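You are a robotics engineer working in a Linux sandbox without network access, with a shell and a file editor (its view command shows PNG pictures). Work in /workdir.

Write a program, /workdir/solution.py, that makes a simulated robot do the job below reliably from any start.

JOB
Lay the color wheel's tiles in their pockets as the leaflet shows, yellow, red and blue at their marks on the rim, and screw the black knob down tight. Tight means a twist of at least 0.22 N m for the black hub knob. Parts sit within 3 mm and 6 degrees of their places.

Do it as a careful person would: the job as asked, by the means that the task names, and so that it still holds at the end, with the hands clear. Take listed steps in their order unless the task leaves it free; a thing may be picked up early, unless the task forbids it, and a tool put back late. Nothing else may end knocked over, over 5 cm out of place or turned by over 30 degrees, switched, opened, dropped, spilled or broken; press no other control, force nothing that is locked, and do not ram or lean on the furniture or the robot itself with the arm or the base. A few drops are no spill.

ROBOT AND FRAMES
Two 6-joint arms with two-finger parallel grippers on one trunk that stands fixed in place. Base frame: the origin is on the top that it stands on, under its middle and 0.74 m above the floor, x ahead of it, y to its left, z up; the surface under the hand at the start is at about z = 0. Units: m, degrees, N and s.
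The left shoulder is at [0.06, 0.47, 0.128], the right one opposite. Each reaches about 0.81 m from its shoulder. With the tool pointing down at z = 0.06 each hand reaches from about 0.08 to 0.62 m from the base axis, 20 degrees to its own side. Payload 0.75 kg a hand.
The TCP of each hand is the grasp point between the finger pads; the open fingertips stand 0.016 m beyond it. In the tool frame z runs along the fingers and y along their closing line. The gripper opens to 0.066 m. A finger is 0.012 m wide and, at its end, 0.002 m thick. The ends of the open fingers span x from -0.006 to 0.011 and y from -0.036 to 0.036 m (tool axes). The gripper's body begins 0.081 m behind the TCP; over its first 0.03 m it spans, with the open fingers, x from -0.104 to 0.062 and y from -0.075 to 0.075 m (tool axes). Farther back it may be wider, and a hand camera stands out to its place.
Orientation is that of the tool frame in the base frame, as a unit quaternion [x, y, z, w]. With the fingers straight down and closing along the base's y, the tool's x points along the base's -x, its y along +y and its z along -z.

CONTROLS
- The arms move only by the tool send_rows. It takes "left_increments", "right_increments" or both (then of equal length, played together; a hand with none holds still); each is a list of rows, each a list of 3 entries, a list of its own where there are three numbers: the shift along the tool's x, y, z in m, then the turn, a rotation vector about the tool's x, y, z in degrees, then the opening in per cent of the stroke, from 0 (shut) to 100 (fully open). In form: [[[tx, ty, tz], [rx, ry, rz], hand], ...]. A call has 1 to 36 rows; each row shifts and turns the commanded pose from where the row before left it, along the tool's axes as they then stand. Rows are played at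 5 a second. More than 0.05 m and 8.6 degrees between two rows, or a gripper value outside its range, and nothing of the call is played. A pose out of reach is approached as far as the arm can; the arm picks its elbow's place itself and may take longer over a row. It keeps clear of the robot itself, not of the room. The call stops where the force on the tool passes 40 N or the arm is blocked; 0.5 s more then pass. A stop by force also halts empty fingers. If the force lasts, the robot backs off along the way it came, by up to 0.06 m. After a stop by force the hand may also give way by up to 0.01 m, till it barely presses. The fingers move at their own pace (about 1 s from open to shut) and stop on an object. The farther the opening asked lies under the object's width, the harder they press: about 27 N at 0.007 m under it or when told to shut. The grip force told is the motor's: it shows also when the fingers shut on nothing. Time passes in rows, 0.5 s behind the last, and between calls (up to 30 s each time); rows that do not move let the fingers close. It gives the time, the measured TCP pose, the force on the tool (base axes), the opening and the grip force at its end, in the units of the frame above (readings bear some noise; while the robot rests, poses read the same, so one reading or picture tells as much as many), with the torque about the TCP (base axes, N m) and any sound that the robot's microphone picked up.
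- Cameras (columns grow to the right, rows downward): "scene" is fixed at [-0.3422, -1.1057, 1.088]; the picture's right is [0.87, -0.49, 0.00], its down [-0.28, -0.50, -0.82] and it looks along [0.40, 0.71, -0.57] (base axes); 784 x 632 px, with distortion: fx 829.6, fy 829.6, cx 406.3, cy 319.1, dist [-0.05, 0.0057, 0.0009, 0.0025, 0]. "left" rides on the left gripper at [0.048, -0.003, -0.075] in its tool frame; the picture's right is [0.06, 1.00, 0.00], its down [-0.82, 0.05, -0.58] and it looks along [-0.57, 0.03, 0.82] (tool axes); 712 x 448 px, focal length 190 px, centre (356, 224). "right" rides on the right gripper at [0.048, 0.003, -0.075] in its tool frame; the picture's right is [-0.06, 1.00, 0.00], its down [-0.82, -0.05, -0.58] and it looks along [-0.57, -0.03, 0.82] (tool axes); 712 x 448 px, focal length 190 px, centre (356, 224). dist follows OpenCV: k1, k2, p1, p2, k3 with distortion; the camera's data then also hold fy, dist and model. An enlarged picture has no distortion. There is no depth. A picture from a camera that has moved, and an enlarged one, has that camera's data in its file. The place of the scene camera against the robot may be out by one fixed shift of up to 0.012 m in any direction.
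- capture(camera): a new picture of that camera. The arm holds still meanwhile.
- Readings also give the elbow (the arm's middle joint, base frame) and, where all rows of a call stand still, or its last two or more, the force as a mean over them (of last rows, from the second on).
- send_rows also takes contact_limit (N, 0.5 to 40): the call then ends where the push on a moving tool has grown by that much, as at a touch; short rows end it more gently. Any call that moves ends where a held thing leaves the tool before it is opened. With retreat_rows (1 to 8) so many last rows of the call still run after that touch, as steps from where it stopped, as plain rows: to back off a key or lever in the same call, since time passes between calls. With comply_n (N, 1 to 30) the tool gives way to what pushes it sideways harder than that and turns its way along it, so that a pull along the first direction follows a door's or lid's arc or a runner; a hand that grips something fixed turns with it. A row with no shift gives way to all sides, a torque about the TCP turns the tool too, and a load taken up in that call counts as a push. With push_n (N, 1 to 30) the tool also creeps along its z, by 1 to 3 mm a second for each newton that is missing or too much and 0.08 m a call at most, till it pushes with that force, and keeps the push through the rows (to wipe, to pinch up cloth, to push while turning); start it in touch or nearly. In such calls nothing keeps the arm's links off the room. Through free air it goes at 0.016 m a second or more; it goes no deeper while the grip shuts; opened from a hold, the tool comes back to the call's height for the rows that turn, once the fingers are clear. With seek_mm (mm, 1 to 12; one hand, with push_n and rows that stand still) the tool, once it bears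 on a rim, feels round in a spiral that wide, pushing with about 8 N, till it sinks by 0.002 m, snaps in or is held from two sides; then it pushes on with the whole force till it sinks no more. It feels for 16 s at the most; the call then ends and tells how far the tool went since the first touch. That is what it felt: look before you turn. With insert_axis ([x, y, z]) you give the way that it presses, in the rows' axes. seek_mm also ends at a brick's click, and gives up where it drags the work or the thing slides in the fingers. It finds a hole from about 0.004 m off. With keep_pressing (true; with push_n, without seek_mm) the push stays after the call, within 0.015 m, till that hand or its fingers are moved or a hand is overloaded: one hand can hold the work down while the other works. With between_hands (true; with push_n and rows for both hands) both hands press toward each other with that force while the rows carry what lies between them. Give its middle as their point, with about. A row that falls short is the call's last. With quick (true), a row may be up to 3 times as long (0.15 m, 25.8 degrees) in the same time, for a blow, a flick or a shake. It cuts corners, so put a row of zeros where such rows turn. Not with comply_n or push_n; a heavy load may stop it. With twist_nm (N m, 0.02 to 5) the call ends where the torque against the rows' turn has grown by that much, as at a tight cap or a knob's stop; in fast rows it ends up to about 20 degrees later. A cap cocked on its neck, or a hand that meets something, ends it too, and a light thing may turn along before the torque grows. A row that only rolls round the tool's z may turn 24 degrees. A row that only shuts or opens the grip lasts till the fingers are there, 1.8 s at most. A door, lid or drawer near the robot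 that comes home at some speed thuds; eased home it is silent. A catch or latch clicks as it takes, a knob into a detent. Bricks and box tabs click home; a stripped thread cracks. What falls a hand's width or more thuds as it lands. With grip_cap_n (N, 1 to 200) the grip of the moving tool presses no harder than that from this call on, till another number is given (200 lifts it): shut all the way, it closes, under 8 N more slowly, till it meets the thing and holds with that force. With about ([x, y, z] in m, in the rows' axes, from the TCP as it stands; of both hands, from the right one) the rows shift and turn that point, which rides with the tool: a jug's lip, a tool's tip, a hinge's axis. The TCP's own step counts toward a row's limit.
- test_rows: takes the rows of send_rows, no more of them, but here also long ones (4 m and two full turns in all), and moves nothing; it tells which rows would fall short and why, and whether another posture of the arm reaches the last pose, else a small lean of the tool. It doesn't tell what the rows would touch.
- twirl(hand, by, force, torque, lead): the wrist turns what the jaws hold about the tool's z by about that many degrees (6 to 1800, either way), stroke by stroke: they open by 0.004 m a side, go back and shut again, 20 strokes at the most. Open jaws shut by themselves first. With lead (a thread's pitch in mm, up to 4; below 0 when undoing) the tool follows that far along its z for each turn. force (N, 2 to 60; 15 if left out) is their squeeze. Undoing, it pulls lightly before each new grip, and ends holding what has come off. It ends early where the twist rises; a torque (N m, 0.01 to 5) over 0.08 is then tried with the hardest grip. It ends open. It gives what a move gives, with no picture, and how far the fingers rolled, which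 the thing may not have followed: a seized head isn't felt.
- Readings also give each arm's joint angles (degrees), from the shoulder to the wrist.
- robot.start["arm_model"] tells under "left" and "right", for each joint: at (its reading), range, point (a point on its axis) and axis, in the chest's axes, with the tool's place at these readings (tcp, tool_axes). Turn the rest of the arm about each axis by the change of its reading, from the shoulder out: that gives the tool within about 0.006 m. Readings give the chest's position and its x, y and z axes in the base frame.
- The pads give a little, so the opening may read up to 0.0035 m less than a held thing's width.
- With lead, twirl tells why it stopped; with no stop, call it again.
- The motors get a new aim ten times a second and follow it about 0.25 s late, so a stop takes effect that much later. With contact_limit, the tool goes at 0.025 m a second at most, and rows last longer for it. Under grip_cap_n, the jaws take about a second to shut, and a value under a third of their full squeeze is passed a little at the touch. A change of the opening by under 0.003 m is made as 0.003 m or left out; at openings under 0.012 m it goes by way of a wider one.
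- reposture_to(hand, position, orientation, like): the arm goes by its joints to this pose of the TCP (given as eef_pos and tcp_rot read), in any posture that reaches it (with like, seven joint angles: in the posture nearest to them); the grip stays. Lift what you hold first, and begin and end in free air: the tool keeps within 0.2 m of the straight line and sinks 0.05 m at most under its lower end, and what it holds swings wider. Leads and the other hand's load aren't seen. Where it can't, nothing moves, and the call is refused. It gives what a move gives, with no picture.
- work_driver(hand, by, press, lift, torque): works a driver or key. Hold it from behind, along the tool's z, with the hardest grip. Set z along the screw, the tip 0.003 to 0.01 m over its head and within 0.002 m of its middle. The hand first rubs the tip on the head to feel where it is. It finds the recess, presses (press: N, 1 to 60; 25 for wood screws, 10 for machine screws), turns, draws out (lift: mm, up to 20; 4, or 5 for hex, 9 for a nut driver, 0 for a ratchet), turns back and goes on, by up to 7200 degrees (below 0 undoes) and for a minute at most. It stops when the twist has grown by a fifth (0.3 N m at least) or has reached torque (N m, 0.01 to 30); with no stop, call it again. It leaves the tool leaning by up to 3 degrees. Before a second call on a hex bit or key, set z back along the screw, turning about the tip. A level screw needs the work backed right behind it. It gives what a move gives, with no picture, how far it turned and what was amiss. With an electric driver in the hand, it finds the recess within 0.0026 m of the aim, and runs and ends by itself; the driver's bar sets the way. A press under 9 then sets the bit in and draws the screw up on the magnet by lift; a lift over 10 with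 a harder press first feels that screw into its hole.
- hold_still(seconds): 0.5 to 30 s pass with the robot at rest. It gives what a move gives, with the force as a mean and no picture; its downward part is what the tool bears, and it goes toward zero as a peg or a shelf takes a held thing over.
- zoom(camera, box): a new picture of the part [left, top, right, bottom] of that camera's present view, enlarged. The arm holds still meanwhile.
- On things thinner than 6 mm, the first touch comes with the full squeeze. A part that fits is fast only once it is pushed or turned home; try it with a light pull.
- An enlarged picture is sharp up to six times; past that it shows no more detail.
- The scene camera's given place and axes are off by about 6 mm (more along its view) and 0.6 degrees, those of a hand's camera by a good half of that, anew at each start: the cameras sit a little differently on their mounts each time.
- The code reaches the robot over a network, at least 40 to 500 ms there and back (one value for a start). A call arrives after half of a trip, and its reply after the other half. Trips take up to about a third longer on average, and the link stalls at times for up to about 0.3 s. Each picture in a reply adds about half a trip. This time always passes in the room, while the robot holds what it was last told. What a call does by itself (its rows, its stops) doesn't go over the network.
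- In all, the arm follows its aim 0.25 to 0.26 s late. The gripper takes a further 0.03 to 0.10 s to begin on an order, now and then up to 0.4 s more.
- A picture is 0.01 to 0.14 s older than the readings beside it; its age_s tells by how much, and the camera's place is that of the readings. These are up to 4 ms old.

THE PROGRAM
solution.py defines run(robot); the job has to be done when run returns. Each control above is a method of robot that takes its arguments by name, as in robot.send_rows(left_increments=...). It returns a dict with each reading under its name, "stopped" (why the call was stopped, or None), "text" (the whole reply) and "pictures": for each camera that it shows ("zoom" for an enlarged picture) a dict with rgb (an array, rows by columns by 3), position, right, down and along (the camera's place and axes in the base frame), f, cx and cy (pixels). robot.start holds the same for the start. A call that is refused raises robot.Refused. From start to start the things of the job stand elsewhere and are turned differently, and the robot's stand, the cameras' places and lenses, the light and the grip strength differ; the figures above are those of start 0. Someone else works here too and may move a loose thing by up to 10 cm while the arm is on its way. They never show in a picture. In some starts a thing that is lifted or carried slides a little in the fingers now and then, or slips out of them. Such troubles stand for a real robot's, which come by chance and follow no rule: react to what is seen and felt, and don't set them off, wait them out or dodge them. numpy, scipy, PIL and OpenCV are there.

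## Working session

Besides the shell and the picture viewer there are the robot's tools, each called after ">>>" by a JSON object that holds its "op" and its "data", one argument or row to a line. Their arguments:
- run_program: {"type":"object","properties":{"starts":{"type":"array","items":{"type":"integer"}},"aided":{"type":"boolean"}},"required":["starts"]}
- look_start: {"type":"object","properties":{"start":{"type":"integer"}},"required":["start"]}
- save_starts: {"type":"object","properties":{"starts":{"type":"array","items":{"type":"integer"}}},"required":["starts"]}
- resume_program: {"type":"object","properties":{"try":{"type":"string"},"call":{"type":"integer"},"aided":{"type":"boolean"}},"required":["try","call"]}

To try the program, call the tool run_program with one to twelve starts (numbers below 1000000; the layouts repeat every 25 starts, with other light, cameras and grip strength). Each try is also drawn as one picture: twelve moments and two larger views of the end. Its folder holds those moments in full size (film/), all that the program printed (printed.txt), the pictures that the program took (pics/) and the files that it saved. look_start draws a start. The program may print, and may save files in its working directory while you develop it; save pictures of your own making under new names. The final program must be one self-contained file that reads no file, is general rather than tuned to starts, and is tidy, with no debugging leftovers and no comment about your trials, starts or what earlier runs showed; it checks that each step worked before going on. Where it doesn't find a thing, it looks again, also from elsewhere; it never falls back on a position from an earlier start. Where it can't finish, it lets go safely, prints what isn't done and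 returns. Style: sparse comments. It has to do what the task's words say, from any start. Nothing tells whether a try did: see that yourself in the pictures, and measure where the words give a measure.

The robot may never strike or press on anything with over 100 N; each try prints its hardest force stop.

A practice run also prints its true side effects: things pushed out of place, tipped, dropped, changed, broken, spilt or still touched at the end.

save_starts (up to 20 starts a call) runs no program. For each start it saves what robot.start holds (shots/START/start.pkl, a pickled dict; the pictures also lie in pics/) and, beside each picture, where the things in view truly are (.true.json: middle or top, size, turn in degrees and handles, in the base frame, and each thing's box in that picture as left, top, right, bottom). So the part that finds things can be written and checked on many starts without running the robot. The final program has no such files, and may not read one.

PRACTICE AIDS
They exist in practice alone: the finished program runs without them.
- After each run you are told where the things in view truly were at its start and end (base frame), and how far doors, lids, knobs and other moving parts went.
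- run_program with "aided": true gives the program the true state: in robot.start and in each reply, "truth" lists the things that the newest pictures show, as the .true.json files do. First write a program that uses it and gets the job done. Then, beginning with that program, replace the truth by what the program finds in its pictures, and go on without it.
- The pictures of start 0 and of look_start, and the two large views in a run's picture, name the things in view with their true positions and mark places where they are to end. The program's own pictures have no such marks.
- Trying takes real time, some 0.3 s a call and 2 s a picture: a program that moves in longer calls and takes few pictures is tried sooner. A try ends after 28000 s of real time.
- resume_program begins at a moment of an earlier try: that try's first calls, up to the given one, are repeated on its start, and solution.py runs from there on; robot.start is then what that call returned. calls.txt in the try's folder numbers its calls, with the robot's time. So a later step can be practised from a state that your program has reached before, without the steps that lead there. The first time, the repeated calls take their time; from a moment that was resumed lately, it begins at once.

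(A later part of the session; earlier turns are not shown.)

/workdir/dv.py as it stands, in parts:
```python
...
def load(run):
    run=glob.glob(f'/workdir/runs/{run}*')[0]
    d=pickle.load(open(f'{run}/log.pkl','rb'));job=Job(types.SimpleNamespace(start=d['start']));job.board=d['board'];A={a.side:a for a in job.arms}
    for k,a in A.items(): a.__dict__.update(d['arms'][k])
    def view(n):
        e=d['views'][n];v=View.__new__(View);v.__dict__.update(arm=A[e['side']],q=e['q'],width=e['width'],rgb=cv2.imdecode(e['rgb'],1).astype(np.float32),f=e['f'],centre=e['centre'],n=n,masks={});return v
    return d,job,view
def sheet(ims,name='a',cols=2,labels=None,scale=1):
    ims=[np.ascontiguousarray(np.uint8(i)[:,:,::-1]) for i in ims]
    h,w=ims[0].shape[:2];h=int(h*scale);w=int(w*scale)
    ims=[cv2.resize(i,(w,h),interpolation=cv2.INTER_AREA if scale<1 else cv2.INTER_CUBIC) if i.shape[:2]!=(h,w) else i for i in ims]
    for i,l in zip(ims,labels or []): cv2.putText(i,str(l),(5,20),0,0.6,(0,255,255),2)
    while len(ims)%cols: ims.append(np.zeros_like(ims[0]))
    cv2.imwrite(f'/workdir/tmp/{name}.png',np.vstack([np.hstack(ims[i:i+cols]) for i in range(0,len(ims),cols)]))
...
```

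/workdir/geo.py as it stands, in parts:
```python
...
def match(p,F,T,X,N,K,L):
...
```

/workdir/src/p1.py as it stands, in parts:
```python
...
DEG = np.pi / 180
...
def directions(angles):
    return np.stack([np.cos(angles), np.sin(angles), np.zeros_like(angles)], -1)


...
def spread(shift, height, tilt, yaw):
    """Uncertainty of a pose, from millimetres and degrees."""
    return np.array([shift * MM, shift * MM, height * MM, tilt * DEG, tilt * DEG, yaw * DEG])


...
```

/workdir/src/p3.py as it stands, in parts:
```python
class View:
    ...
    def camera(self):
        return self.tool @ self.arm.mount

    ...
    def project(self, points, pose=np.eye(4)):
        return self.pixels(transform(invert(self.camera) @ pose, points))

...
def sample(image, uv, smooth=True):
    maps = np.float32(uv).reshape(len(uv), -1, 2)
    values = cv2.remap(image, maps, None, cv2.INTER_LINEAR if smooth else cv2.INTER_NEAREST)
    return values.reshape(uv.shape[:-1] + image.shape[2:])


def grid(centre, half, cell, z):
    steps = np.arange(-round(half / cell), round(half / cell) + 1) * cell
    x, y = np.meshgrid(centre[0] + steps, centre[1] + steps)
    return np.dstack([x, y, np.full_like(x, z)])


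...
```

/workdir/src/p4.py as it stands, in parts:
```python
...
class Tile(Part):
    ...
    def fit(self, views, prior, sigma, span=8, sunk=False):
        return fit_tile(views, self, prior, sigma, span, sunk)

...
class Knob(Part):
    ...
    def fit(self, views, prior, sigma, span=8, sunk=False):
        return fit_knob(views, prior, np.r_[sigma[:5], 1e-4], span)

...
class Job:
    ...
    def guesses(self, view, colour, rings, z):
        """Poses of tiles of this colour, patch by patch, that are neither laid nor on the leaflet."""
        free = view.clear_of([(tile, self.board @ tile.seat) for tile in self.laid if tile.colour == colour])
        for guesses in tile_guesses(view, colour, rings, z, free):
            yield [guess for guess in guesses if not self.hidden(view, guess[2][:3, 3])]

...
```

```bash
cd /workdir; python st.py 022_ | cut -c1-150 | grep -v 'test drop' | awk '{k=$0; sub(/^ *[0-9]+ /,"",k); if(k!=p) print; p=k}' | head -190
```

```text
== 022_start107
   25 missing ['light red tile', 'light orange tile']
   55 Trying again: the dark blue tile did not go down.
   83 !! TEST DROP dark red tile [412.8 325.5  58.9]
   87  fallen 0.96 173 [427.0 300.9  15.5] 32.75864305940322
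   91 Trying again: the dark red tile is not where it was.
   95  fallen 0.97 176 [426.7 300.5  13.9] 31.716382705697615
   102 Trying again: the dark red tile was missed.
   107  fallen 0.99 172 [424.5 300.9  14.6] 32.41196809784631
   114 Trying again: the dark red tile is not where it was.
   118  fallen 0.98 174 [424.7 300.8  14.0] 31.95868722581155
   128 Trying again: the hand did not settle on the dark red tile.
   132  fallen 0.99 173 [424.6 300.9  15.2] 32.85781901657638
   136 Trying again: the dark red tile is not where it was.
   139  fallen 0.98 174 [427.1 301.8  14.9] 33.15096794788265
   149 Trying again: the hand did not settle on the dark red tile.
   152  fallen 0.98 174 [427.1 301.8  15.2] 32.88383285211436
   162 Trying again: the hand did not settle on the dark red tile.
   163 Going on without it: the dark red tile could not be put in its place.
   220 !! TEST DROP dark orange tile [410.2 137.8  58.0]
   224  fallen 0.91 182 [410.2 156.4  26.2] 1.184805451812963
   238 !! TEST DROP bright blue tile [422.9 276.4  57.8]
   243  fallen 0.95 146 [414.7 275.7  27.1] 4.254505311293025
   256 !! TEST DROP bright red tile [356.3 295.7  57.4]
   263  fallen 0.99 145 [343.0 298.9   7.3] 9.845494171577148
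   399 !! TEST DROP light green tile [388.7 189.8  58.8]
   404  fallen 0.98 101 [385.3 193.2  29.8] 2.7934077296132944
   437 !! TEST DROP light orange tile [395.0 112.6  58.5]
   441  fallen 0.96 105 [384.4 112.3  27.4] 15.412435858876082
   472 Trying again: the dark red tile is not where it was.
   476  fallen 0.98 174 [428.0 297.8  13.9] 32.621674398064975
   482 Trying again: the dark red tile was missed.
   487  fallen 0.98 174 [425.3 298.3  14.5] 33.189057147957264
   497 Trying again: the hand did not settle on the dark red tile.
   501  fallen 0.95 175 [425.6 298.3  14.9] 33.09617950609962
   511 Trying again: the hand did not settle on the dark red tile.
   515  fallen 0.95 174 [425.4 298.3  15.7] 33.90410194739022
   523 Trying again: the dark red tile is not where it was.
   527  fallen 0.98 174 [425.8 298.4  13.9] 32.46785057223272
   532 Trying again: the dark red tile was missed.
   536  fallen 0.97 174 [427.7 299.5  15.2] 33.24500898150673
   541 Trying again: the dark red tile was missed.
   544  fallen 0.97 173 [427.9 301.0  15.4] 33.58934955754392
   554 Trying again: the hand did not settle on the dark red tile.
   555 Going on without it: the dark red tile could not be put in its place.
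   577 Trying again: the dark red tile is not where it was.
   580  fallen 0.97 174 [427.7 301.5  14.6] 33.278878750098464
   590 Trying again: the hand did not settle on the dark red tile.
   593  fallen 0.98 175 [427.8 301.3  14.4] 33.10037011062416
   603 Trying again: the hand did not settle on the dark red tile.
   607  fallen 0.98 172 [427.6 301.6  16.0] 34.48810214940732
   611 Trying again: the dark red tile is not where it was.
   615  fallen 0.99 173 [428.0 302.2  14.2] 33.06817306084594
   620 Trying again: the dark red tile was missed.
   624  fallen 0.99 174 [430.5 306.1  14.4] 33.12381279353191
   631 Trying again: the dark red tile was missed.
   635  fallen 0.98 175 [430.5 306.2  15.6] 33.98025379426781
   640 Trying again: the dark red tile was missed.
   644  fallen 0.98 173 [432.2 306.8  15.7] 34.45064753420456
   648 Trying again: the dark red tile is not where it was.
   649 Going on without it: the dark red tile could not be put in its place.
   668 Stopped: not every tile is laid.
   669 Not done: the dark red tile is not laid; the knob is not screwed down.
== 022_start110
   30 !! 129.5 heard thud [-1.9, -2.0, 0.1] 0.0
   31 !! TEST DROP dark blue tile [ 246.9 -122.9   84.8]
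   58 !! TEST DROP dark red tile [306.2  49.8  56.4]
   64  fallen 0.93 183 [306.1  56.9  25.6] 13.329191679715281
   79 !! TEST DROP dark yellow tile [ 399.7 -187.9   88.6]
   111 !! 384.4 heard thud [7.2, 6.2, 0.8] 0.0
   112 !! TEST DROP dark purple tile [ 445.8 -170.1   84.3]
   140 !! TEST DROP dark orange tile [379.1 164.0  57.7]
   144  fallen 0.94 181 [367.6 167.9  27.9] 2.0209973757188258
   252 tight route -4.1 [33, 164]
   283 !! TEST DROP light green tile [299.2 287.1  58.5]
   342 !! TEST DROP knob [170.6  75.2  59.0]
== 022_start113
   27 !! TEST DROP dark blue tile [171.4 -64.0  85.6]
   82 !! TEST DROP dark purple tile [169.3 -63.8  85.2]
   105 !! TEST DROP dark orange tile [374.8 290.6  59.0]
   112  fallen 0.99 184 [369.5 311.0  18.5] 21.964974604429223
   145 !! TEST DROP bright yellow tile [427.9 381.8  58.5]
   191 !! TEST DROP bright orange tile [365.7 -68.6  59.0]
   216 !! TEST DROP light blue tile [ 257.4 -104.0   86.1]
   310 !! TEST DROP knob [339.7 144.0  58.7]
   314  fallen 0.88 138 [313.7 146.3  40.0] 31.26524228647287
   318 Trying again: the knob is not where it was.
   321  fallen 0.85 137 [313.5 145.9  40.3] 30.60752441021294
== 022_start121
   51 !! TEST DROP dark yellow tile [ 388.4 -135.1   86.6]
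   79 !! TEST DROP dark green tile [443.6 258.7  57.8]
   93 Going on without it: the dark green tile was not found.
   116 !! TEST DROP dark orange tile [405.5 281.4  58.3]
   120  fallen 0.98 184 [392.3 301.1  19.2] 19.342415516154794
   150 Trying again: the bright yellow tile is not where it was.
   164 Going on without it: the bright yellow tile was not found.
   194 !! TEST DROP bright orange tile [389.8 -48.7  59.6]
   214 !! TEST DROP light blue tile [ 191.1 -125.8   72.4]
   272 !! TEST DROP light green tile [278.6 284.5  59.4]
   325 Trying again: the dark green tile is not where it was.
   329  fallen 0.97 181 [470.4 295.8  15.6] 25.30136211836598
   334 Trying again: the dark green tile was missed.
   337  fallen 0.98 180 [470.4 295.9  16.4] 26.257053914326747
   342 Trying again: the dark green tile was missed.
   345  fallen 0.97 180 [470.4 296.1  15.9] 25.52143316337965
   350 Trying again: the dark green tile was missed.
   353  fallen 0.98 181 [470.1 295.8  15.6] 25.393055499523356
   358 Trying again: the dark green tile was missed.
   362  fallen 0.98 181 [474.9 290.8  16.1] 25.77037947285458
   367 Trying again: the dark green tile was missed.
   371  fallen 0.96 181 [475.0 290.6  15.9] 25.47228349906412
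   376 Trying again: the dark green tile was missed.
   380  fallen 0.98 180 [468.2 293.8  16.0] 25.886265619600106
   385 Trying again: the dark green tile was missed.
   386 Going on without it: the dark green tile could not be put in its place.
   399 Trying again: the bright yellow tile is not where it was.
   403  fallen 0.75 146 [453.7 351.3   0.9] 4.281524403656106
   406 Trying again: the bright yellow tile is not where it was.
   489 Trying again: the dark green tile is not where it was.
   492  fallen 0.98 176 [466.5 303.3  15.5] 34.82671246731544
   498 Trying again: the dark green tile was missed.
   501  fallen 0.98 177 [466.2 303.1  14.7] 33.45517553169008
   506 Trying again: the dark green tile was missed.
   509  fallen 0.97 175 [465.7 302.6  14.8] 34.37242027750988
   514 Trying again: the dark green tile was missed.
   517  fallen 0.97 179 [469.6 298.8  15.5] 33.92499513276149
   522 Trying again: the dark green tile was missed.
   525  fallen 0.98 179 [467.0 298.3  14.8] 33.47105588555468
   530 Trying again: the dark green tile was missed.
   534  fallen 0.99 175 [467.5 298.0  14.9] 34.69941945850013
   539 Trying again: the dark green tile was missed.
   543  fallen 0.99 177 [467.5 297.7  15.7] 34.873668420490276
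   548 Trying again: the dark green tile was missed.
   549 Going on without it: the dark green tile could not be put in its place.
   568 Stopped: not every tile is laid.
   569 Not done: the dark green tile is not laid; the knob is not screwed down.
== 022_start122
   96 !! TEST DROP dark orange tile [346.9 499.7  58.5]
   103 Trying again: the dark orange tile is not where it was.
   107  fallen 0.98 178 [319.2 509.0   6.6] 19.440636053984306
   149 !! TEST DROP bright green tile [426.6 300.1  59.1]
   154  fallen 0.96 146 [427.2 299.2  19.9] 2.018034850059003
   182 !! TEST DROP bright orange tile [476.2  78.3  57.7]
   228 !! TEST DROP light yellow tile [229.9 570.3  59.7]
   250 !! TEST DROP light green tile [239.3 494.1  59.3]
   278 !! TEST DROP light orange tile [331.9 141.5  58.6]
   293 Going on without it: the light orange tile was not found.
   368 Stopped: not every tile is laid.
   369 Not done: the light orange tile is not laid; the knob is not screwed down.
== 022_start123
   95 !! TEST DROP dark orange tile [358.2 417.4  58.7]
   102 Trying again: the dark orange tile is not where it was.
   132 !! TEST DROP bright red tile [326.0 334.3  57.8]
   149 !! TEST DROP bright yellow tile [421.2 245.7  59.4]
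   153  fallen 0.98 136 [484.5 268.3  13.5] 41.7076930133522
   158 Trying again: the bright yellow tile was missed.
   162  fallen 0.98 133 [484.1 268.7  13.7] 40.951205381732656
   167 Trying again: the bright yellow tile was missed.
   171  fallen 0.98 135 [483.8 268.7  14.4] 40.75098677299185
   176 Trying again: the bright yellow tile was missed.
   180  fallen 0.99 134 [484.1 268.7  13.7] 41.30775820794124
   185 Trying again: the bright yellow tile was missed.
   189  fallen 0.98 133 [484.0 268.2  14.0] 40.817667420890835
   194 Trying again: the bright yellow tile was missed.
   198  fallen 0.99 132 [484.0 268.5  13.9] 41.357212453525904
   203 Trying again: the bright yellow tile was missed.
   207  fallen 0.98 135 [484.1 268.7  13.8] 40.82684448023058
   212 Trying again: the bright yellow tile was missed.
   213 Going on without it: the bright yellow tile could not be put in its place.
   275 !! TEST DROP light red tile [309.2  62.3  88.4]
   289 Going on without it: the light red tile was not found.
   294 !! TEST DROP light yellow tile [300.6 391.9  58.8]
   320 !! TEST DROP light green tile [382.1 162.0  58.4]
   324  fallen 0.98 105 [386.8 165.1  26.5] 13.72523989251179
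   381 Trying again: the bright yellow tile was missed.
   385  fallen 0.98 132 [483.9 268.6  14.3] 41.06443612890513
   390 Trying again: the bright yellow tile was missed.
   394  fallen 0.98 136 [484.0 268.8  14.2] 40.3704728968421
   400 Trying again: the bright yellow tile was missed.
   403  fallen 0.99 136 [484.0 268.6  14.3] 40.77971489835354
   408 Trying again: the bright yellow tile was missed.
   412  fallen 0.98 136 [484.2 268.5  14.0] 40.334064033678345
   417 Trying again: the bright yellow tile was missed.
   420  fallen 0.98 134 [484.2 268.6  13.9] 41.2435554597404
   425 Trying again: the bright yellow tile was missed.
   429  fallen 0.99 135 [484.2 268.6  13.9] 40.619857671348
   437 Trying again: the bright yellow tile was missed.
   440  fallen 0.99 136 [483.7 268.4  14.6] 40.662087277542746
   445 Trying again: the bright yellow tile was missed.
   446 Going on without it: the bright yellow tile could not be put in its place.
```

```bash
cd /workdir && for s in 107 121 122 123; do echo == $s; grep -n -B3 -m1 'fallen 0.96 173\|fallen 0.97 181\|fallen 0.98 136\|zzzz' runs/022_start$s/printed.txt | cut -c1-100; done; sed -n 278,293p runs/022_start122/printed.txt | cut -c1-100;  sed -n 275,289p runs/022_start123/printed.txt | cut -c1-100; sed -n 79,93p runs/022_start121/printed.txt | cut -c1-100; sed -n 146,166p runs/022_start121/printed.txt | cut -c1-130
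```

```text
== 107
84-Trying again: the left arm did not get there (test drop).
85- search 70
86- search 71
87: fallen 0.96 173 [427.0 300.9  15.5] 32.75864305940322
== 121
326- search 238
327-knob? 238 [150.7  -0.6  -1.4] 1.00 78
328- search 239
329: fallen 0.97 181 [470.4 295.8  15.6] 25.30136211836598
== 122
== 123
150-Trying again: the left arm did not get there (test drop).
151- search 113
152- search 114
153: fallen 0.98 136 [484.5 268.3  13.5] 41.7076930133522
!! TEST DROP light orange tile [331.9 141.5  58.6]
Trying again: the left arm did not get there (test drop).
 search 208
 search 209
knob? 209 [188.6 124.1  -1.4] 1.00 58
 search 210
knob? 210 [188.5 123.0  -1.5] 0.95 63
 search 211
knob? 212 [188.6 121.7  -1.0] 1.00 77
knob? 214 [189.2 124.3  -1.0] 1.00 59
knob? 217 [189.5 122.8  -1.2] 1.00 59
knob? 219 [189.5 122.1  -0.9] 0.99 69
knob? 220 [189.5 124.0  -1.2] 1.00 59
knob? 221 [ 272.0 -271.4   -0.4] 0.63 59
knob? 223 [190.4 123.2  -1.8] 0.98 59
Going on without it: the light orange tile was not found.
!! TEST DROP light red tile [309.2  62.3  88.4]
Trying again: the left arm did not get there (test drop).
 search 196
knob? 196 [ 92.8 155.6   0.8] 0.98 60
knob? 196 [  74.8 -401.3    0.9] 0.63 35
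 search 197
 search 198
 search 199
knob? 202 [ 93.5 154.6   0.4] 1.00 58
knob? 205 [ 95.4 154.4  -0.7] 0.98 58
knob? 205 [ 262.7 -385.7   -0.5] 0.68 66
knob? 207 [ 93.1 158.0  -0.1] 0.99 71
knob? 209 [ 257.8 -377.2    0.0] 0.63 59
knob? 211 [ 96.7 154.0  -0.9] 1.00 61
Going on without it: the light red tile was not found.
!! TEST DROP dark green tile [443.6 258.7  57.8]
Trying again: the left arm did not get there (test drop).
 search 61
 search 62
 search 63
knob? 63 [151.3   2.9  -0.4] 1.00 40
 search 64
knob? 65 [153.3  -1.5   0.7] 0.97 33
knob? 67 [151.9   1.7  -0.9] 0.85 60
knob? 70 [151.7   2.1  -0.5] 1.00 48
knob? 70 [ 299.2 -371.2   -0.2] 0.69 42
knob? 72 [151.5  -2.3  -0.0] 0.95 39
knob? 74 [ 289.0 -370.9   -0.1] 0.70 61
knob? 76 [151.5   1.8  -0.1] 1.00 56
Going on without it: the dark green tile was not found.
 set S 2 1 115 0.91 55 [-0.3 -0.3  0.5 -0.3 -0.7 -0.1] | 0.76 205 [ 0.2 -0.1 -0.4 -0.0] | [-0.2  0.1  1.1 -0.0 -0.5 -0.2] 0.4 h 0.
 seat bright red tile 116 0.96 73 [-0.2  0.1  0.3  0.0 -0.1 -0.5] 0.5
bright yellow tile left 0.0 turn 0 tilt 0 [452.8 351.6   0.0] None t 567.8
 pick 117 0.67 73 [-0.0 -0.7  0.6 -0.0 -0.0 -0.3] [-1.6  1.5 -0.4 -0.1 -0.2 -0.4]
Trying again: the bright yellow tile is not where it was.
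 search 119
 search 120
 search 121
knob? 121 [150.6   0.9  -1.7] 0.94 67
 search 122
knob? 123 [156.7   0.8   0.7] 0.97 31
knob? 125 [151.9   2.0  -0.9] 0.85 60
knob? 128 [151.5   2.0  -0.5] 1.00 48
knob? 128 [ 300.3 -363.5    0.2] 0.62 39
knob? 128 [ 294.5 -372.5   -0.2] 0.68 47
knob? 130 [151.6  -2.9  -0.0] 0.97 38
knob? 132 [ 289.2 -371.1   -0.1] 0.73 60
knob? 134 [151.5   1.4  -0.1] 1.00 56
Going on without it: the bright yellow tile was not found.
bright green tile right 2.0 turn 0 tilt 0 [434.0 -58.7   0.0] [284.0 -32.0] t 677.2
 pick 135 1.00 73 [ 0.0 -0.6  0.0 -0.0  0.0 -0.2] [-1.5 -0.5 -0.3 -0.3  0.0 -0.0]
```

```bash
cd /workdir && cat > t10.py <<'E'
from dv import *
ims=[];lab=[]
for run,ns in (('022_start107',(70,71)),('022_start121',(61,62,238,239)),('022_start122',(208,209)),('022_start123',(113,114,196,197))):
    d,job,view=load(run)
    for n in ns:
        ims.append(view(n).rgb[10:230,216:496]);lab.append(run[-3:]+' '+str(n))
sheet(ims,cols=4,labels=lab,scale=1.6)
E
python t10.py
```

```text
(no output)
```

View /workdir/tmp/a.png

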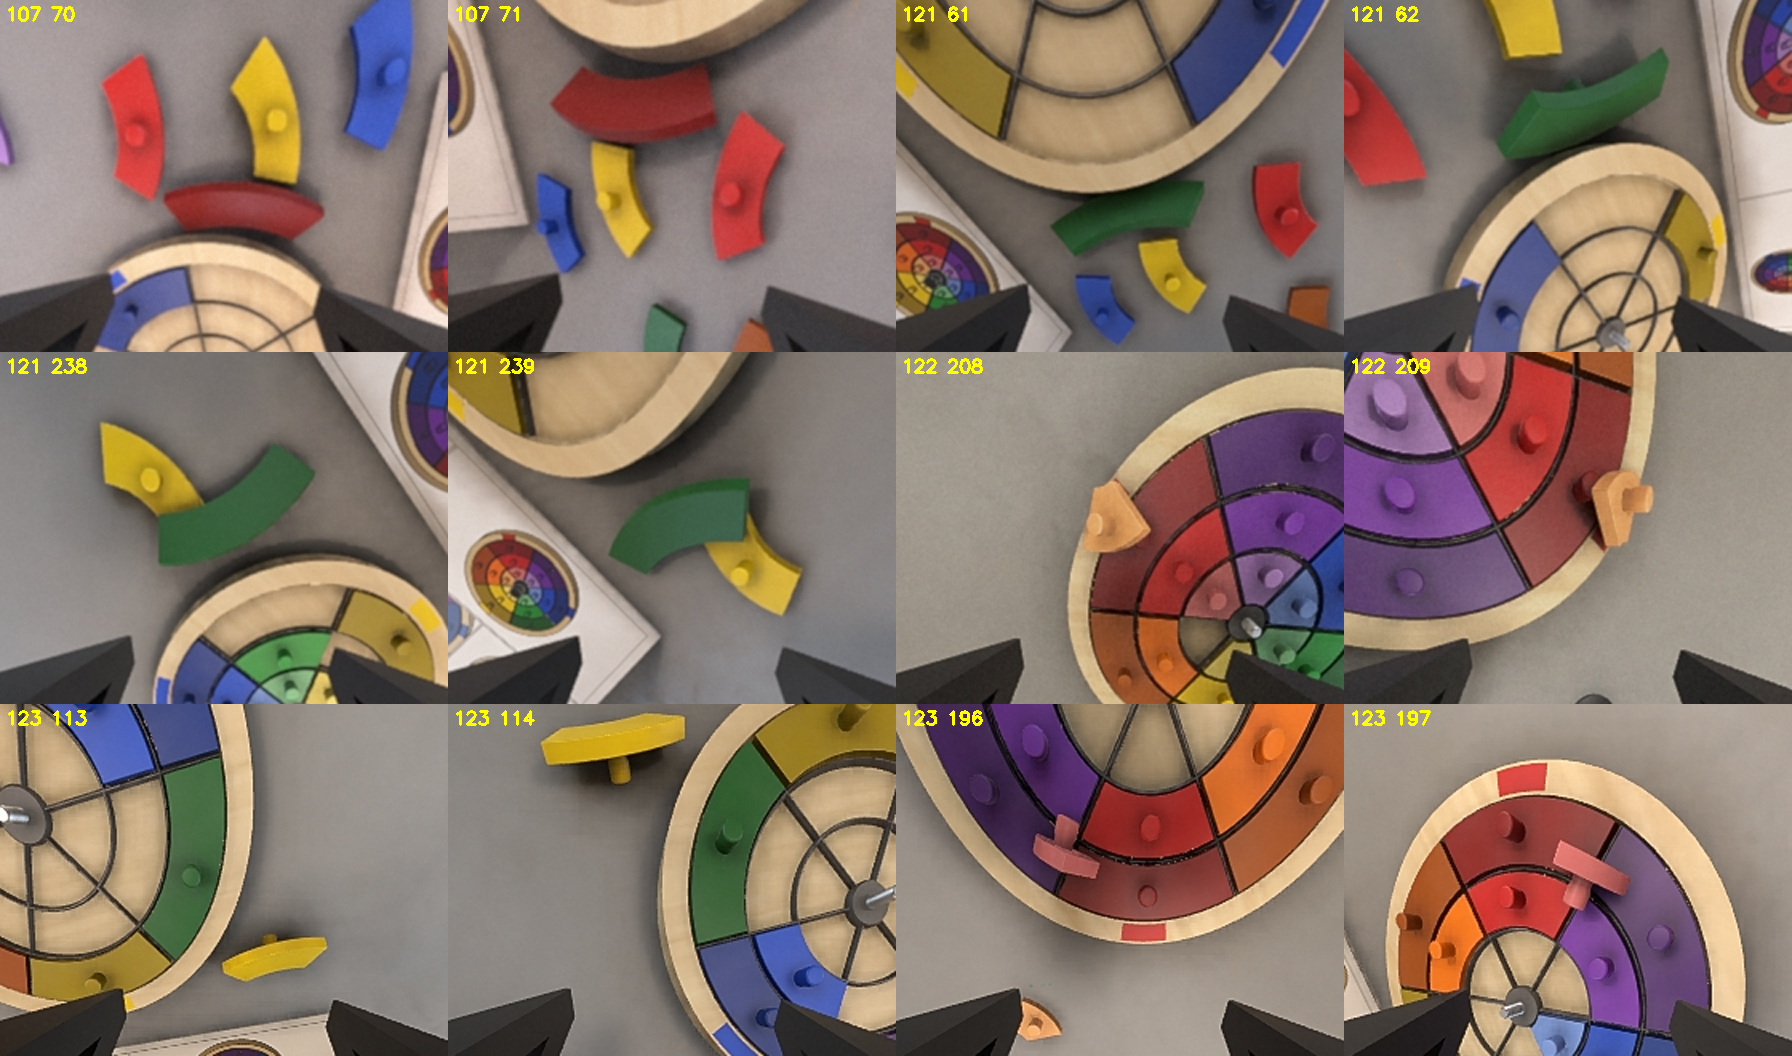

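```bash
cd /workdir && sed -n '1,82p' runs/022_start107/printed.txt | grep -v '^cal\|^knob?' | cut -c1-200
```

```text
{'bright blue tile': 0.5588154606752125, 'light green tile': 0.9043468349607022, 'light orange tile': 0.9908504668132601, 'dark orange tile': 0.7766720228369645, 'bright red tile': 0.4150858428713042,
CAL 0.94 [ 0.0 -0.2  0.2 -1.2  0.3 -2.1] [ 0.0  0.0 -0.3  0.5  0.3 -0.8] [375.7 142.5] -0.11127062123560749 [1.9 1.7 2.1 1.1 1.3 1.4 1.8]
foot 0.24
leaflet [557.6 145.7] 1.0 0.212 0.214 29 [21.0 25.0]
CAL 0.84 [ 0.5 -0.2  0.1 -0.4 -0.6 -3.1] [-4.0 -4.2  0.4 -0.6  0.2 -0.0] [375.7 142.5] -0.11127062123560749 [0.9 1.0 1.0 1.1 0.6 1.0 0.5]
shift x 2 0.22 y 8 0.19
missing ['light red tile', 'light orange tile']
dark blue tile right 2.0 turn 0 tilt 0 [ 345.4 -191.0    0.0] [236.0 -16.0] t 105.3
 pick 22 1.00 92 [ 0.9 -0.9  1.5 -0.0  0.0 -0.0] [-1.4  1.5  0.5 -0.1 -0.0  0.2]
 pick 23 1.00 74 [-0.2 -0.2 -0.1  0.0  0.0  0.0] [-1.4  1.2 -1.7 -0.1 -0.1  0.2]
 width 0.0106 33.5 [0.0 0.1 0.9 0.0 0.1 0.1]
 set S 0 0 24 1.00 71 [ 0.2  0.0 -0.5 -0.1  1.0  0.0]   | [ -5.0 -10.7   3.1  -6.2   3.4   0.0] 0.0 h 59.3
 set S 0 0 25 1.00 71 [-0.0 -0.0  0.1  0.0 -0.2  0.0]   | [ 1.6  0.2  3.0 -0.3 -0.1 -0.2] 0.0 h 9.3
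 set S 0 1 26 0.89 70 [ 1.1 -1.9  0.1 -1.4 -0.8  0.6]   | [ 1.0  1.8  5.1 -0.5 -0.7  0.3] 0.0 h 5.1
 set S 0 2 27 0.87 70 [ 1.1 -2.0  0.1 -1.4 -0.7  0.7]   | [ 0.9  2.0  5.0 -0.4 -0.6  0.3] 0.0 h 5.0
 set S 0 3 28 0.86 70 [ 1.1 -2.0  0.1 -1.5 -0.5  0.7]   | [ 0.6  2.1  4.9 -0.5 -0.5  0.3] 0.0 h 4.9
 set S 0 0 29 0.97 72 [ 1.1 -0.4  0.8 -0.2 -1.6  0.6]   | [ 0.5  1.1  3.0 -0.3 -1.1  0.6] 0.0 h 9.2
  wide 0.81 0.99 [ 1.7 -1.4  1.5 -4.1 -5.1  0.5]
 set S 0 1 30 0.99 71 [ 1.7 -1.4  1.5 -4.1 -5.1  0.5]   | [ 0.9  2.0  5.2 -1.6 -3.0  0.7] 0.0 h 4.9
 set S 0 2 31 0.99 72 [-0.0  0.1  0.0 -0.2 -0.7 -0.0]   | [ 1.3  2.2  5.4 -1.8 -3.3  0.5] 0.0 h 5.0
 set S 0 3 32 0.99 72 [-0.0  0.1  0.1 -0.2 -0.7 -0.0]   | [ 1.3  1.9  5.3 -1.7 -3.4  0.6] 0.0 h 5.0
 set S 0 0 33 0.97 71 [-0.1  1.4  0.4  2.1 -0.8  1.9]   | [-1.6 -1.3  3.0 -2.4 -3.8  2.1] 0.0 h 8.3
 set S 0 1 34 0.97 72 [ 0.1  0.5  0.6  0.6 -1.0  2.0]   | [-1.4 -0.3  6.0 -2.5 -4.1  2.2] 0.0 h 5.9
 set S 0 2 35 0.99 72 [ 0.3  0.3  0.5  0.5 -1.1  1.9]   | [-1.4 -0.5  5.5 -2.6 -4.1  2.1] 0.0 h 5.3
 set S 0 3 36 0.99 72 [ 0.3  0.3  0.5  0.5 -1.0  2.0]   | [-1.1 -0.7  5.3 -2.6 -3.9  2.0] 0.0 h 5.1
 set S 0 0 37 0.97 70 [ 0.3  1.4  0.8  1.8 -1.2  2.4]   | [ 2.7 -0.1  2.9 -0.5 -0.5  0.3] 0.0 h 10.4
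 set S 0 1 38 0.97 72 [ 0.5  0.3  1.2  0.2 -1.3  4.0]   | [ 2.3  1.4  7.6 -0.3 -0.6  0.9] 0.0 h 7.4
 set S 0 2 39 0.97 70 [ 0.5  0.0  1.2 -0.3 -1.1  4.4]   | [ 2.1  0.9  6.9 -0.7 -0.4  1.2] 0.0 h 6.7
 set S 0 3 40 0.99 71 [ 0.5 -0.1  1.2 -0.2 -1.2  4.5]   | [ 1.9  0.6  6.7 -0.7 -0.5  1.3] 0.0 h 6.5
 set S 0 0 41 0.97 71 [ 0.3  1.4  1.5  1.7 -1.5  6.0]   | [-1.4 -0.2  2.9 -0.2  0.1  3.9] 0.0 h 11.3
 set S 0 1 42 0.97 69 [ 0.2  0.2  1.3 -0.2 -0.9  7.7]   | [-0.9  1.4  7.5 -0.2  0.2  4.4] 0.0 h 7.6
 set S 0 2 43 0.97 69 [ 0.2  0.1  1.3 -0.2 -0.9  7.7]   | [-0.9  1.2  7.2 -0.4  0.2  4.4] 0.0 h 7.2
 set S 0 3 44 0.97 69 [ 0.2 -0.3  1.0 -0.7 -0.7  7.9]   | [-1.0  1.1  6.5 -0.7  0.3  4.6] 0.0 h 6.7
 set S 0 0 45 0.97 70 [ 0.0  1.3  1.6  1.6 -1.6  9.9]   | [-0.8  0.7  2.9 -0.1  0.0  3.8] 0.0 h 10.4
 set S 0 1 46 0.97 70 [ 0.1  0.3  1.3  0.0 -1.2 10.5]   | [ 0.2  2.2  8.1  0.0 -0.2  3.6] 0.0 h 8.2
 set S 0 2 47 0.99 70 [ 0.1  0.3  1.3 -0.1 -1.3 10.6]   | [ 0.2  1.9  7.9 -0.1 -0.2  3.6] 0.0 h 8.0
Trying again: the dark blue tile did not go down.
 set S 0 0 49 0.99 69 [ 0.4  1.4  1.5  1.6 -3.4 11.2]   | [-9.2 -7.1  3.4 -2.9  3.1 11.5] 0.0 h 59.2
 set S 0 0 50 1.00 69 [-0.0 -0.1  0.1  0.4 -0.7  0.1]   | [-0.3  0.6  3.0  0.5 -0.9  0.0] 0.0 h 9.8
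 set S 0 1 51 0.99 69 [-0.4 -0.3  0.3 -0.1  0.3  1.2]   | [-1.3  0.3  2.0  0.4 -0.1  0.1] 0.0 h 1.9
 set S 0 2 52 0.99 70 [-0.5 -0.5  0.2 -0.4  0.2  1.5]   | [-1.3  0.1  1.2  0.2 -0.1  0.2] 0.0 h 1.1
 search 53
 search 54
 flat 0.99
dark blue tile right 2.3 turn -30 tilt 0 [ 343.7 -195.1    0.0] [228.0 -16.0] t 183.4
 pick 55 1.00 77 [ 0.0 -0.4  1.2 -0.1 -0.0 -0.1] [ 1.6  1.1  0.5 -0.5  0.1  0.3]
 pick 56 1.00 63 [ 0.1 -0.3  0.1 -0.1  0.1  0.1] [ 0.2  0.3 -0.4 -0.1 -0.1 -0.2]
 width 0.0106 32.7 [ 0.1 -0.4  0.7 -0.1  0.0  0.1]
 set S 0 0 57 1.00 61 [ 0.1  0.1 -0.3  0.2  0.6 -0.0]   | [-5.1 -9.8  2.9 -6.0  2.8  0.1] 0.0 h 58.5
 set S 0 0 58 1.00 61 [-0.0 -0.0  0.1  0.2 -0.2  0.0]   | [ 0.6  0.1  2.9  0.2 -0.1 -0.1] 0.0 h 8.4
 set S 0 1 59 1.00 61 [-0.1  0.1  0.1 -0.3  0.0 -0.2]   | [ 0.4 -0.3 -0.0 -0.2 -0.0 -0.3] 0.0 h -0.0
dark blue tile left 0.0 turn 0 tilt 0 [228.5 -16.3  -0.1] None t 59.0
 pick 60 0.99 92 [-2.0  2.3 -0.4  0.0  0.1  0.0] [ 0.1 -3.0 -0.1  0.3 -0.3  0.3]
 pick 61 0.99 70 [ 0.2  0.1 -0.1  0.0  0.1  0.1] [ 1.2 -0.9  0.5  0.3 -0.2  0.1]
 width 0.0106 32.2 [ 0.5  0.2  1.2  0.0  0.2 -0.0]
 set S 0 0 62 1.00 69 [-0.1  0.0 -0.7 -0.1  1.5 -0.2] | 0.83 240 [ 0.5  0.4 -0.0  0.1] | [ 8.8  2.3  3.3  1.8 -3.8 -0.1] 9.1 h 38.3
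 set S 0 0 63 1.00 69 [-0.1  0.0 -0.1 -0.1 -0.1 -0.0] | 0.82 233 [-0.2 -0.1 -0.4 -0.0] | [ 0.9  0.0  3.0 -0.1  0.3  0.2] 1.0 h 7.5
 set S 1 0 64 1.00 69 [-0.1  0.0 -0.1 -0.1  0.0 -0.1] | 0.83 237 [ 0.0  0.1 -0.1 -0.0] | [ 0.4 -0.1  3.0  0.1 -0.2  0.2] 0.5 h 8.8
 set S 1 1 65 0.87 69 [-1.1  0.4  0.8 -0.5  1.1 -0.2] | 0.86 210 [ 0.0  0.1 -0.3  0.1] | [-0.4  0.1  0.8  0.1 -0.2  0.1] 0.4 h 0.4
 seat dark blue tile 66 0.98 88 [-0.2 -0.2  0.2 -0.0 -0.1 -0.2] 0.4
dark red tile left 0.0 turn 0 tilt 0 [545.7 474.6   0.0] None t 232.5
 pick 67 1.00 92 [ 0.3  0.0  0.9  0.0  0.1 -0.1] [ 0.2  0.5  1.8 -0.2 -0.2 -0.5]
 pick 68 1.00 73 [ 0.1  0.1  0.1 -0.0  0.1  0.0] [-0.9 -0.2  0.2 -0.1 -0.4  0.1]
 width 0.0106 33.4 [-0.0  0.6  0.6 -0.1  0.0  0.0]
```

```bash
cd /workdir && cat > t11.py <<'E'
from dv import *
d,job,view=load('022_start107')
print([ (n,d['views'][n]['side']) for n in range(22)])
print({k:v['balance']*100 for k,v in d['arms'].items()})
sheet([view(n).rgb[:380] for n in (0,7,10,11,18,19,20,21,22)],labels=(0,7,10,11,18,19,20,21,22),cols=3,scale=.9)
for n in list(range(0,23)):
    v=view(n)
    for name,col,p in (('lo','orange',[.262,-.059]),('lr','red',[.206,-.212])):
        uv=v.project(np.array([[p[0],p[1],.008]]))[0]
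        if 0<uv[0]<712 and 0<uv[1]<340:
            g=[[ ('%.2f'%s,r) for s,r,pose in gs] for gs in job.guesses(v,col,('dark','bright','light'),0.) if gs and np.linalg.norm(gs[0][2][:2,3]-p)<.04]
            off=np.r_[p,0]-v.camera[:3,3]
            out=[]
            for gs in job.guesses(v,col,('light',),0.):
                for s,r,pose in gs[:1]:
                    if np.linalg.norm(pose[:2,3]-p)<.04:
                        f=Tile('light',col).fit([v],pose,spread(6,1,.2,10));out.append('%.2f %d'%(f.share,f.tried))
            print(n,name,uv,'slant %.0f'%(np.arctan2(np.hypot(*off[:2]),-off[2])/DEG),g,out)
E
python t11.py
```

```text
[(0, 'left'), (1, 'left'), (2, 'left'), (3, 'left'), (4, 'left'), (5, 'left'), (6, 'left'), (7, 'left'), (8, 'left'), (9, 'left'), (10, 'left'), (11, 'right'), (12, 'right'), (13, 'right'), (14, 'right'), (15, 'right'), (16, 'right'), (17, 'right'), (18, 'right'), (19, 'right'), (20, 'right'), (21, 'right')]
{'left': array([ 92.0, 101.8, 107.4], dtype=float32), 'right': array([ 93.3, 100.7, 106.9], dtype=float32)}
0 lo [164.2  66.1] slant 37 [] []
1 lo [411.7 163.6] slant 66 [] []
1 lr [437.6 176.1] slant 72 [] []
2 lo [313.8 273.1] slant 49 [[('0.73', 'light'), ('0.70', 'light'), ('0.70', 'light')]] ['1.00 42']
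2 lr [314.0 326.2] slant 62 [[('0.78', 'light'), ('0.75', 'light'), ('0.73', 'light'), ('0.68', 'light')]] ['0.92 36']
3 lo [217.2 134.8] slant 50 [] []
3 lr [162.5 161.4] slant 60 [] []
6 lo [279.8  60.9] slant 59 [] []
6 lr [243.4  50.9] slant 66 [] []
8 lo [114.8 263.2] slant 63 [] []
8 lr [ 89.7 289.4] slant 68 [] []
10 lo [129.8 166.2] slant 50 [[('0.56', 'light'), ('0.56', 'light'), ('0.54', 'light')]] ['0.00 46']
12 lo [141.2 273.8] slant 19 [] []
16 lo [579.8 265.5] slant 32 [] []
20 lo [386.0  20.8] slant 12 [] []
21 lo [339.9 178.6] slant 22 [] []
21 lr [243.1 150.2] slant 32 [[('0.45', 'light'), ('0.44', 'light'), ('0.44', 'light'), ('0.42', 'light')]] ['0.98 47']
```

View /workdir/tmp/a.png

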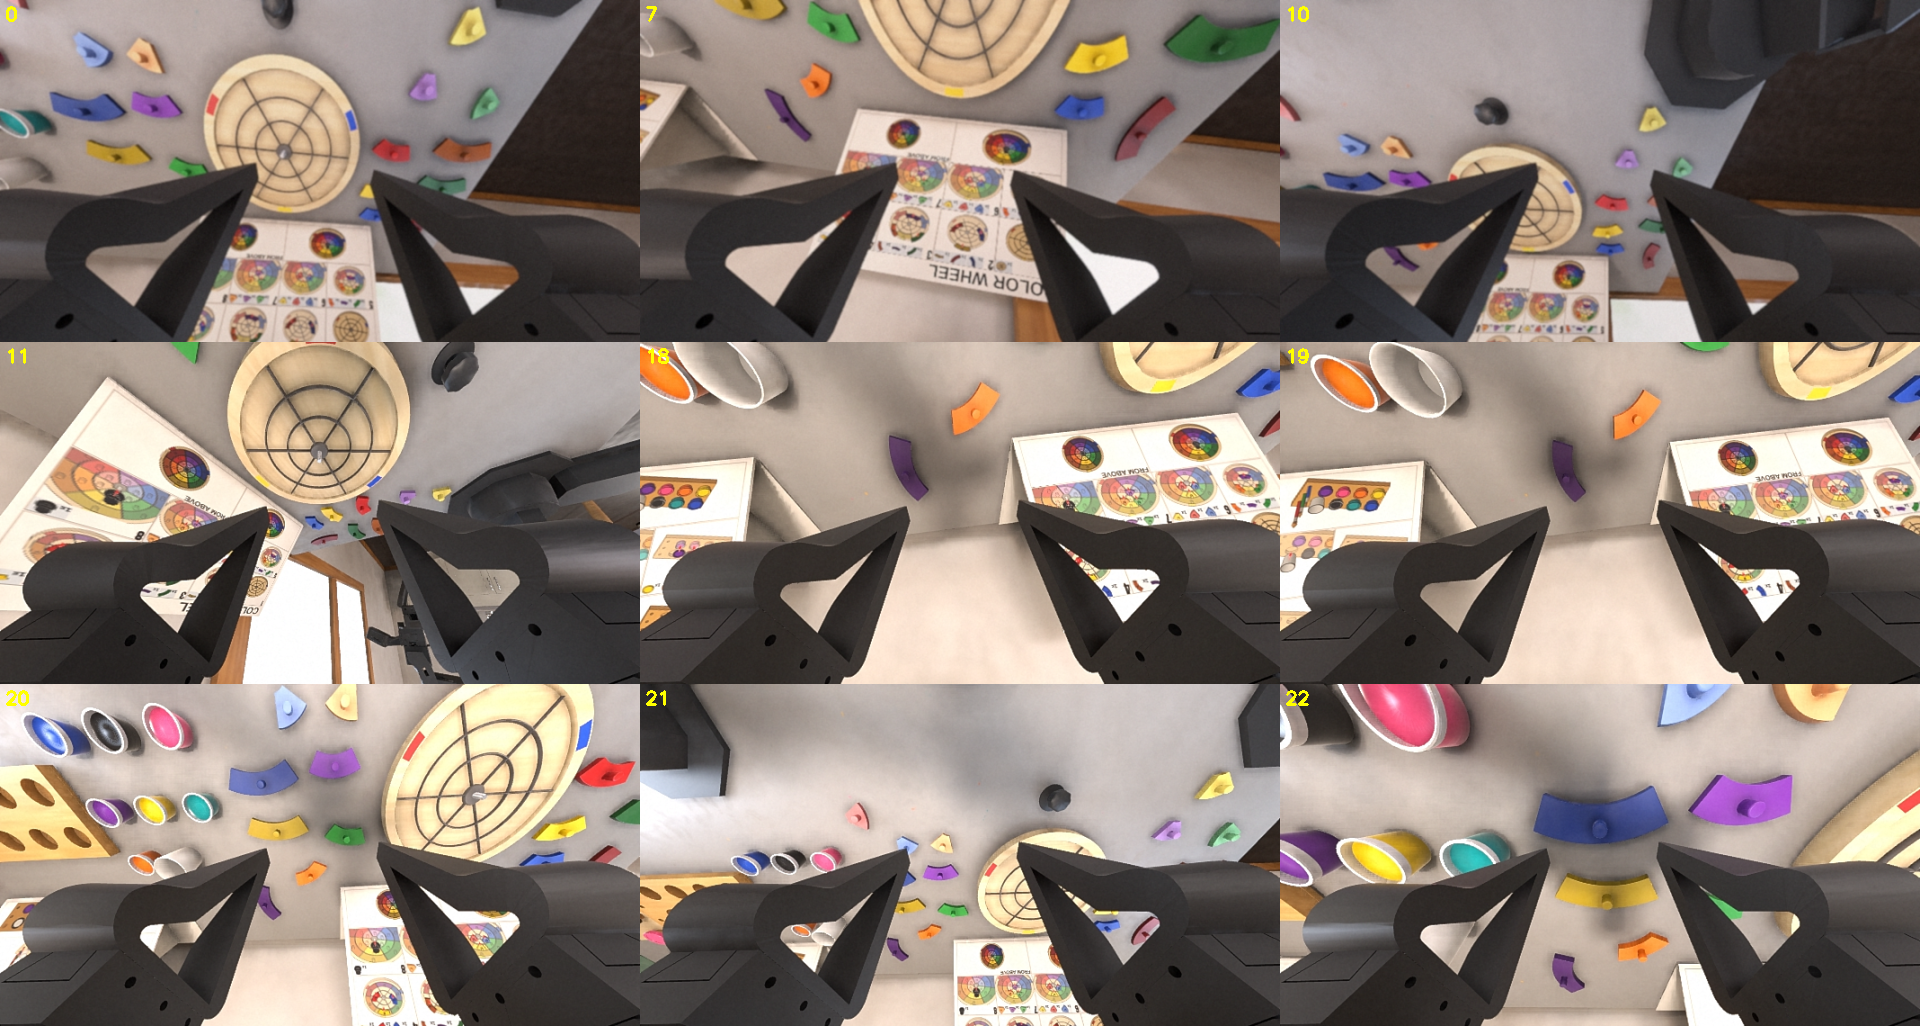

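```bash
cd /workdir && cat > t12.py <<'E'
from dv import *
import re,os
out=[]
for r in sorted(glob.glob('runs/01[789]_*')+glob.glob('runs/02[12]_*')):
    run=r[5:]
    d,job,view=load(run)
    L=open(r+'/printed.txt').read().split('\n');first={};n0=None
    for i,l in enumerate(L):
        m=re.match(r'((dark|bright|light) (\w+) tile) (left|right) .*?\[([^\]]*)\]',l)
        if m and L[i+1].startswith(' pick'):
            n=int(L[i+1].split()[1]);n0=n0 or n
            if m[1] not in first and float(L[i+1].split()[2])>.7: first[m[1]]=(m[2],m[3],np.array(m[5].split(),float)/1000,n)
    views={n:view(n) for n in range(n0)}
    for name,(ring,col,p,npick) in first.items():
        for n in list(range(n0))+[npick]:
            v=views.get(n) or view(npick)
            off=p-v.camera[:3,3];slant=np.arctan2(np.hypot(*off[:2]),-off[2])/DEG
            pts=p+np.vstack([.008*directions(np.arange(12)*30*DEG)])+[0,0,.008]
            uv=v.project(pts)
            if slant>50 or uv.min()<3 or uv[:,0].max()>708 or sample(v.free,uv,False).min()==0: continue
            c=np.median(sample(v.chroma,uv),0);rgb=np.median(sample(v.rgb,uv),0)
            out.append((run,n,n==npick,ring,col,np.arctan2(c[1],c[0])/DEG,np.hypot(*c),rgb.max(),v.arm.side,p,rgb))
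pickle.dump(out,open('tmp/col.pkl','wb'))
E
python t12.py; cat > t13.py <<'E'
import pickle,numpy as np
import matplotlib; matplotlib.use('Agg'); import matplotlib.pyplot as P
o=pickle.load(open('tmp/col.pkl','rb'))
f,a=P.subplots(2,1,figsize=(17,11))
for x in o:
    for b in a: b.plot(x[5],x[6],{'dark':'s','bright':'^','light':'o'}[x[3]],color=x[4] if x[4]!='yellow' else 'gold',ms=3,mec='k' if x[7]>245 else 'none',mew=.5)
a[0].set_xlim(-180,180);a[1].set_xlim(-30,90);a[1].set_ylim(0,.9)
for b in a: b.grid()
P.tight_layout();P.savefig('tmp/a.png',dpi=90)
E
python t13.py
```

```text
Traceback (most recent call last):
  File "/workdir/t13.py", line 2, in <module>
    import matplotlib; matplotlib.use('Agg'); import matplotlib.pyplot as P
    ^^^^^^^^^^^^^^^^^
ModuleNotFoundError: No module named 'matplotlib'
```

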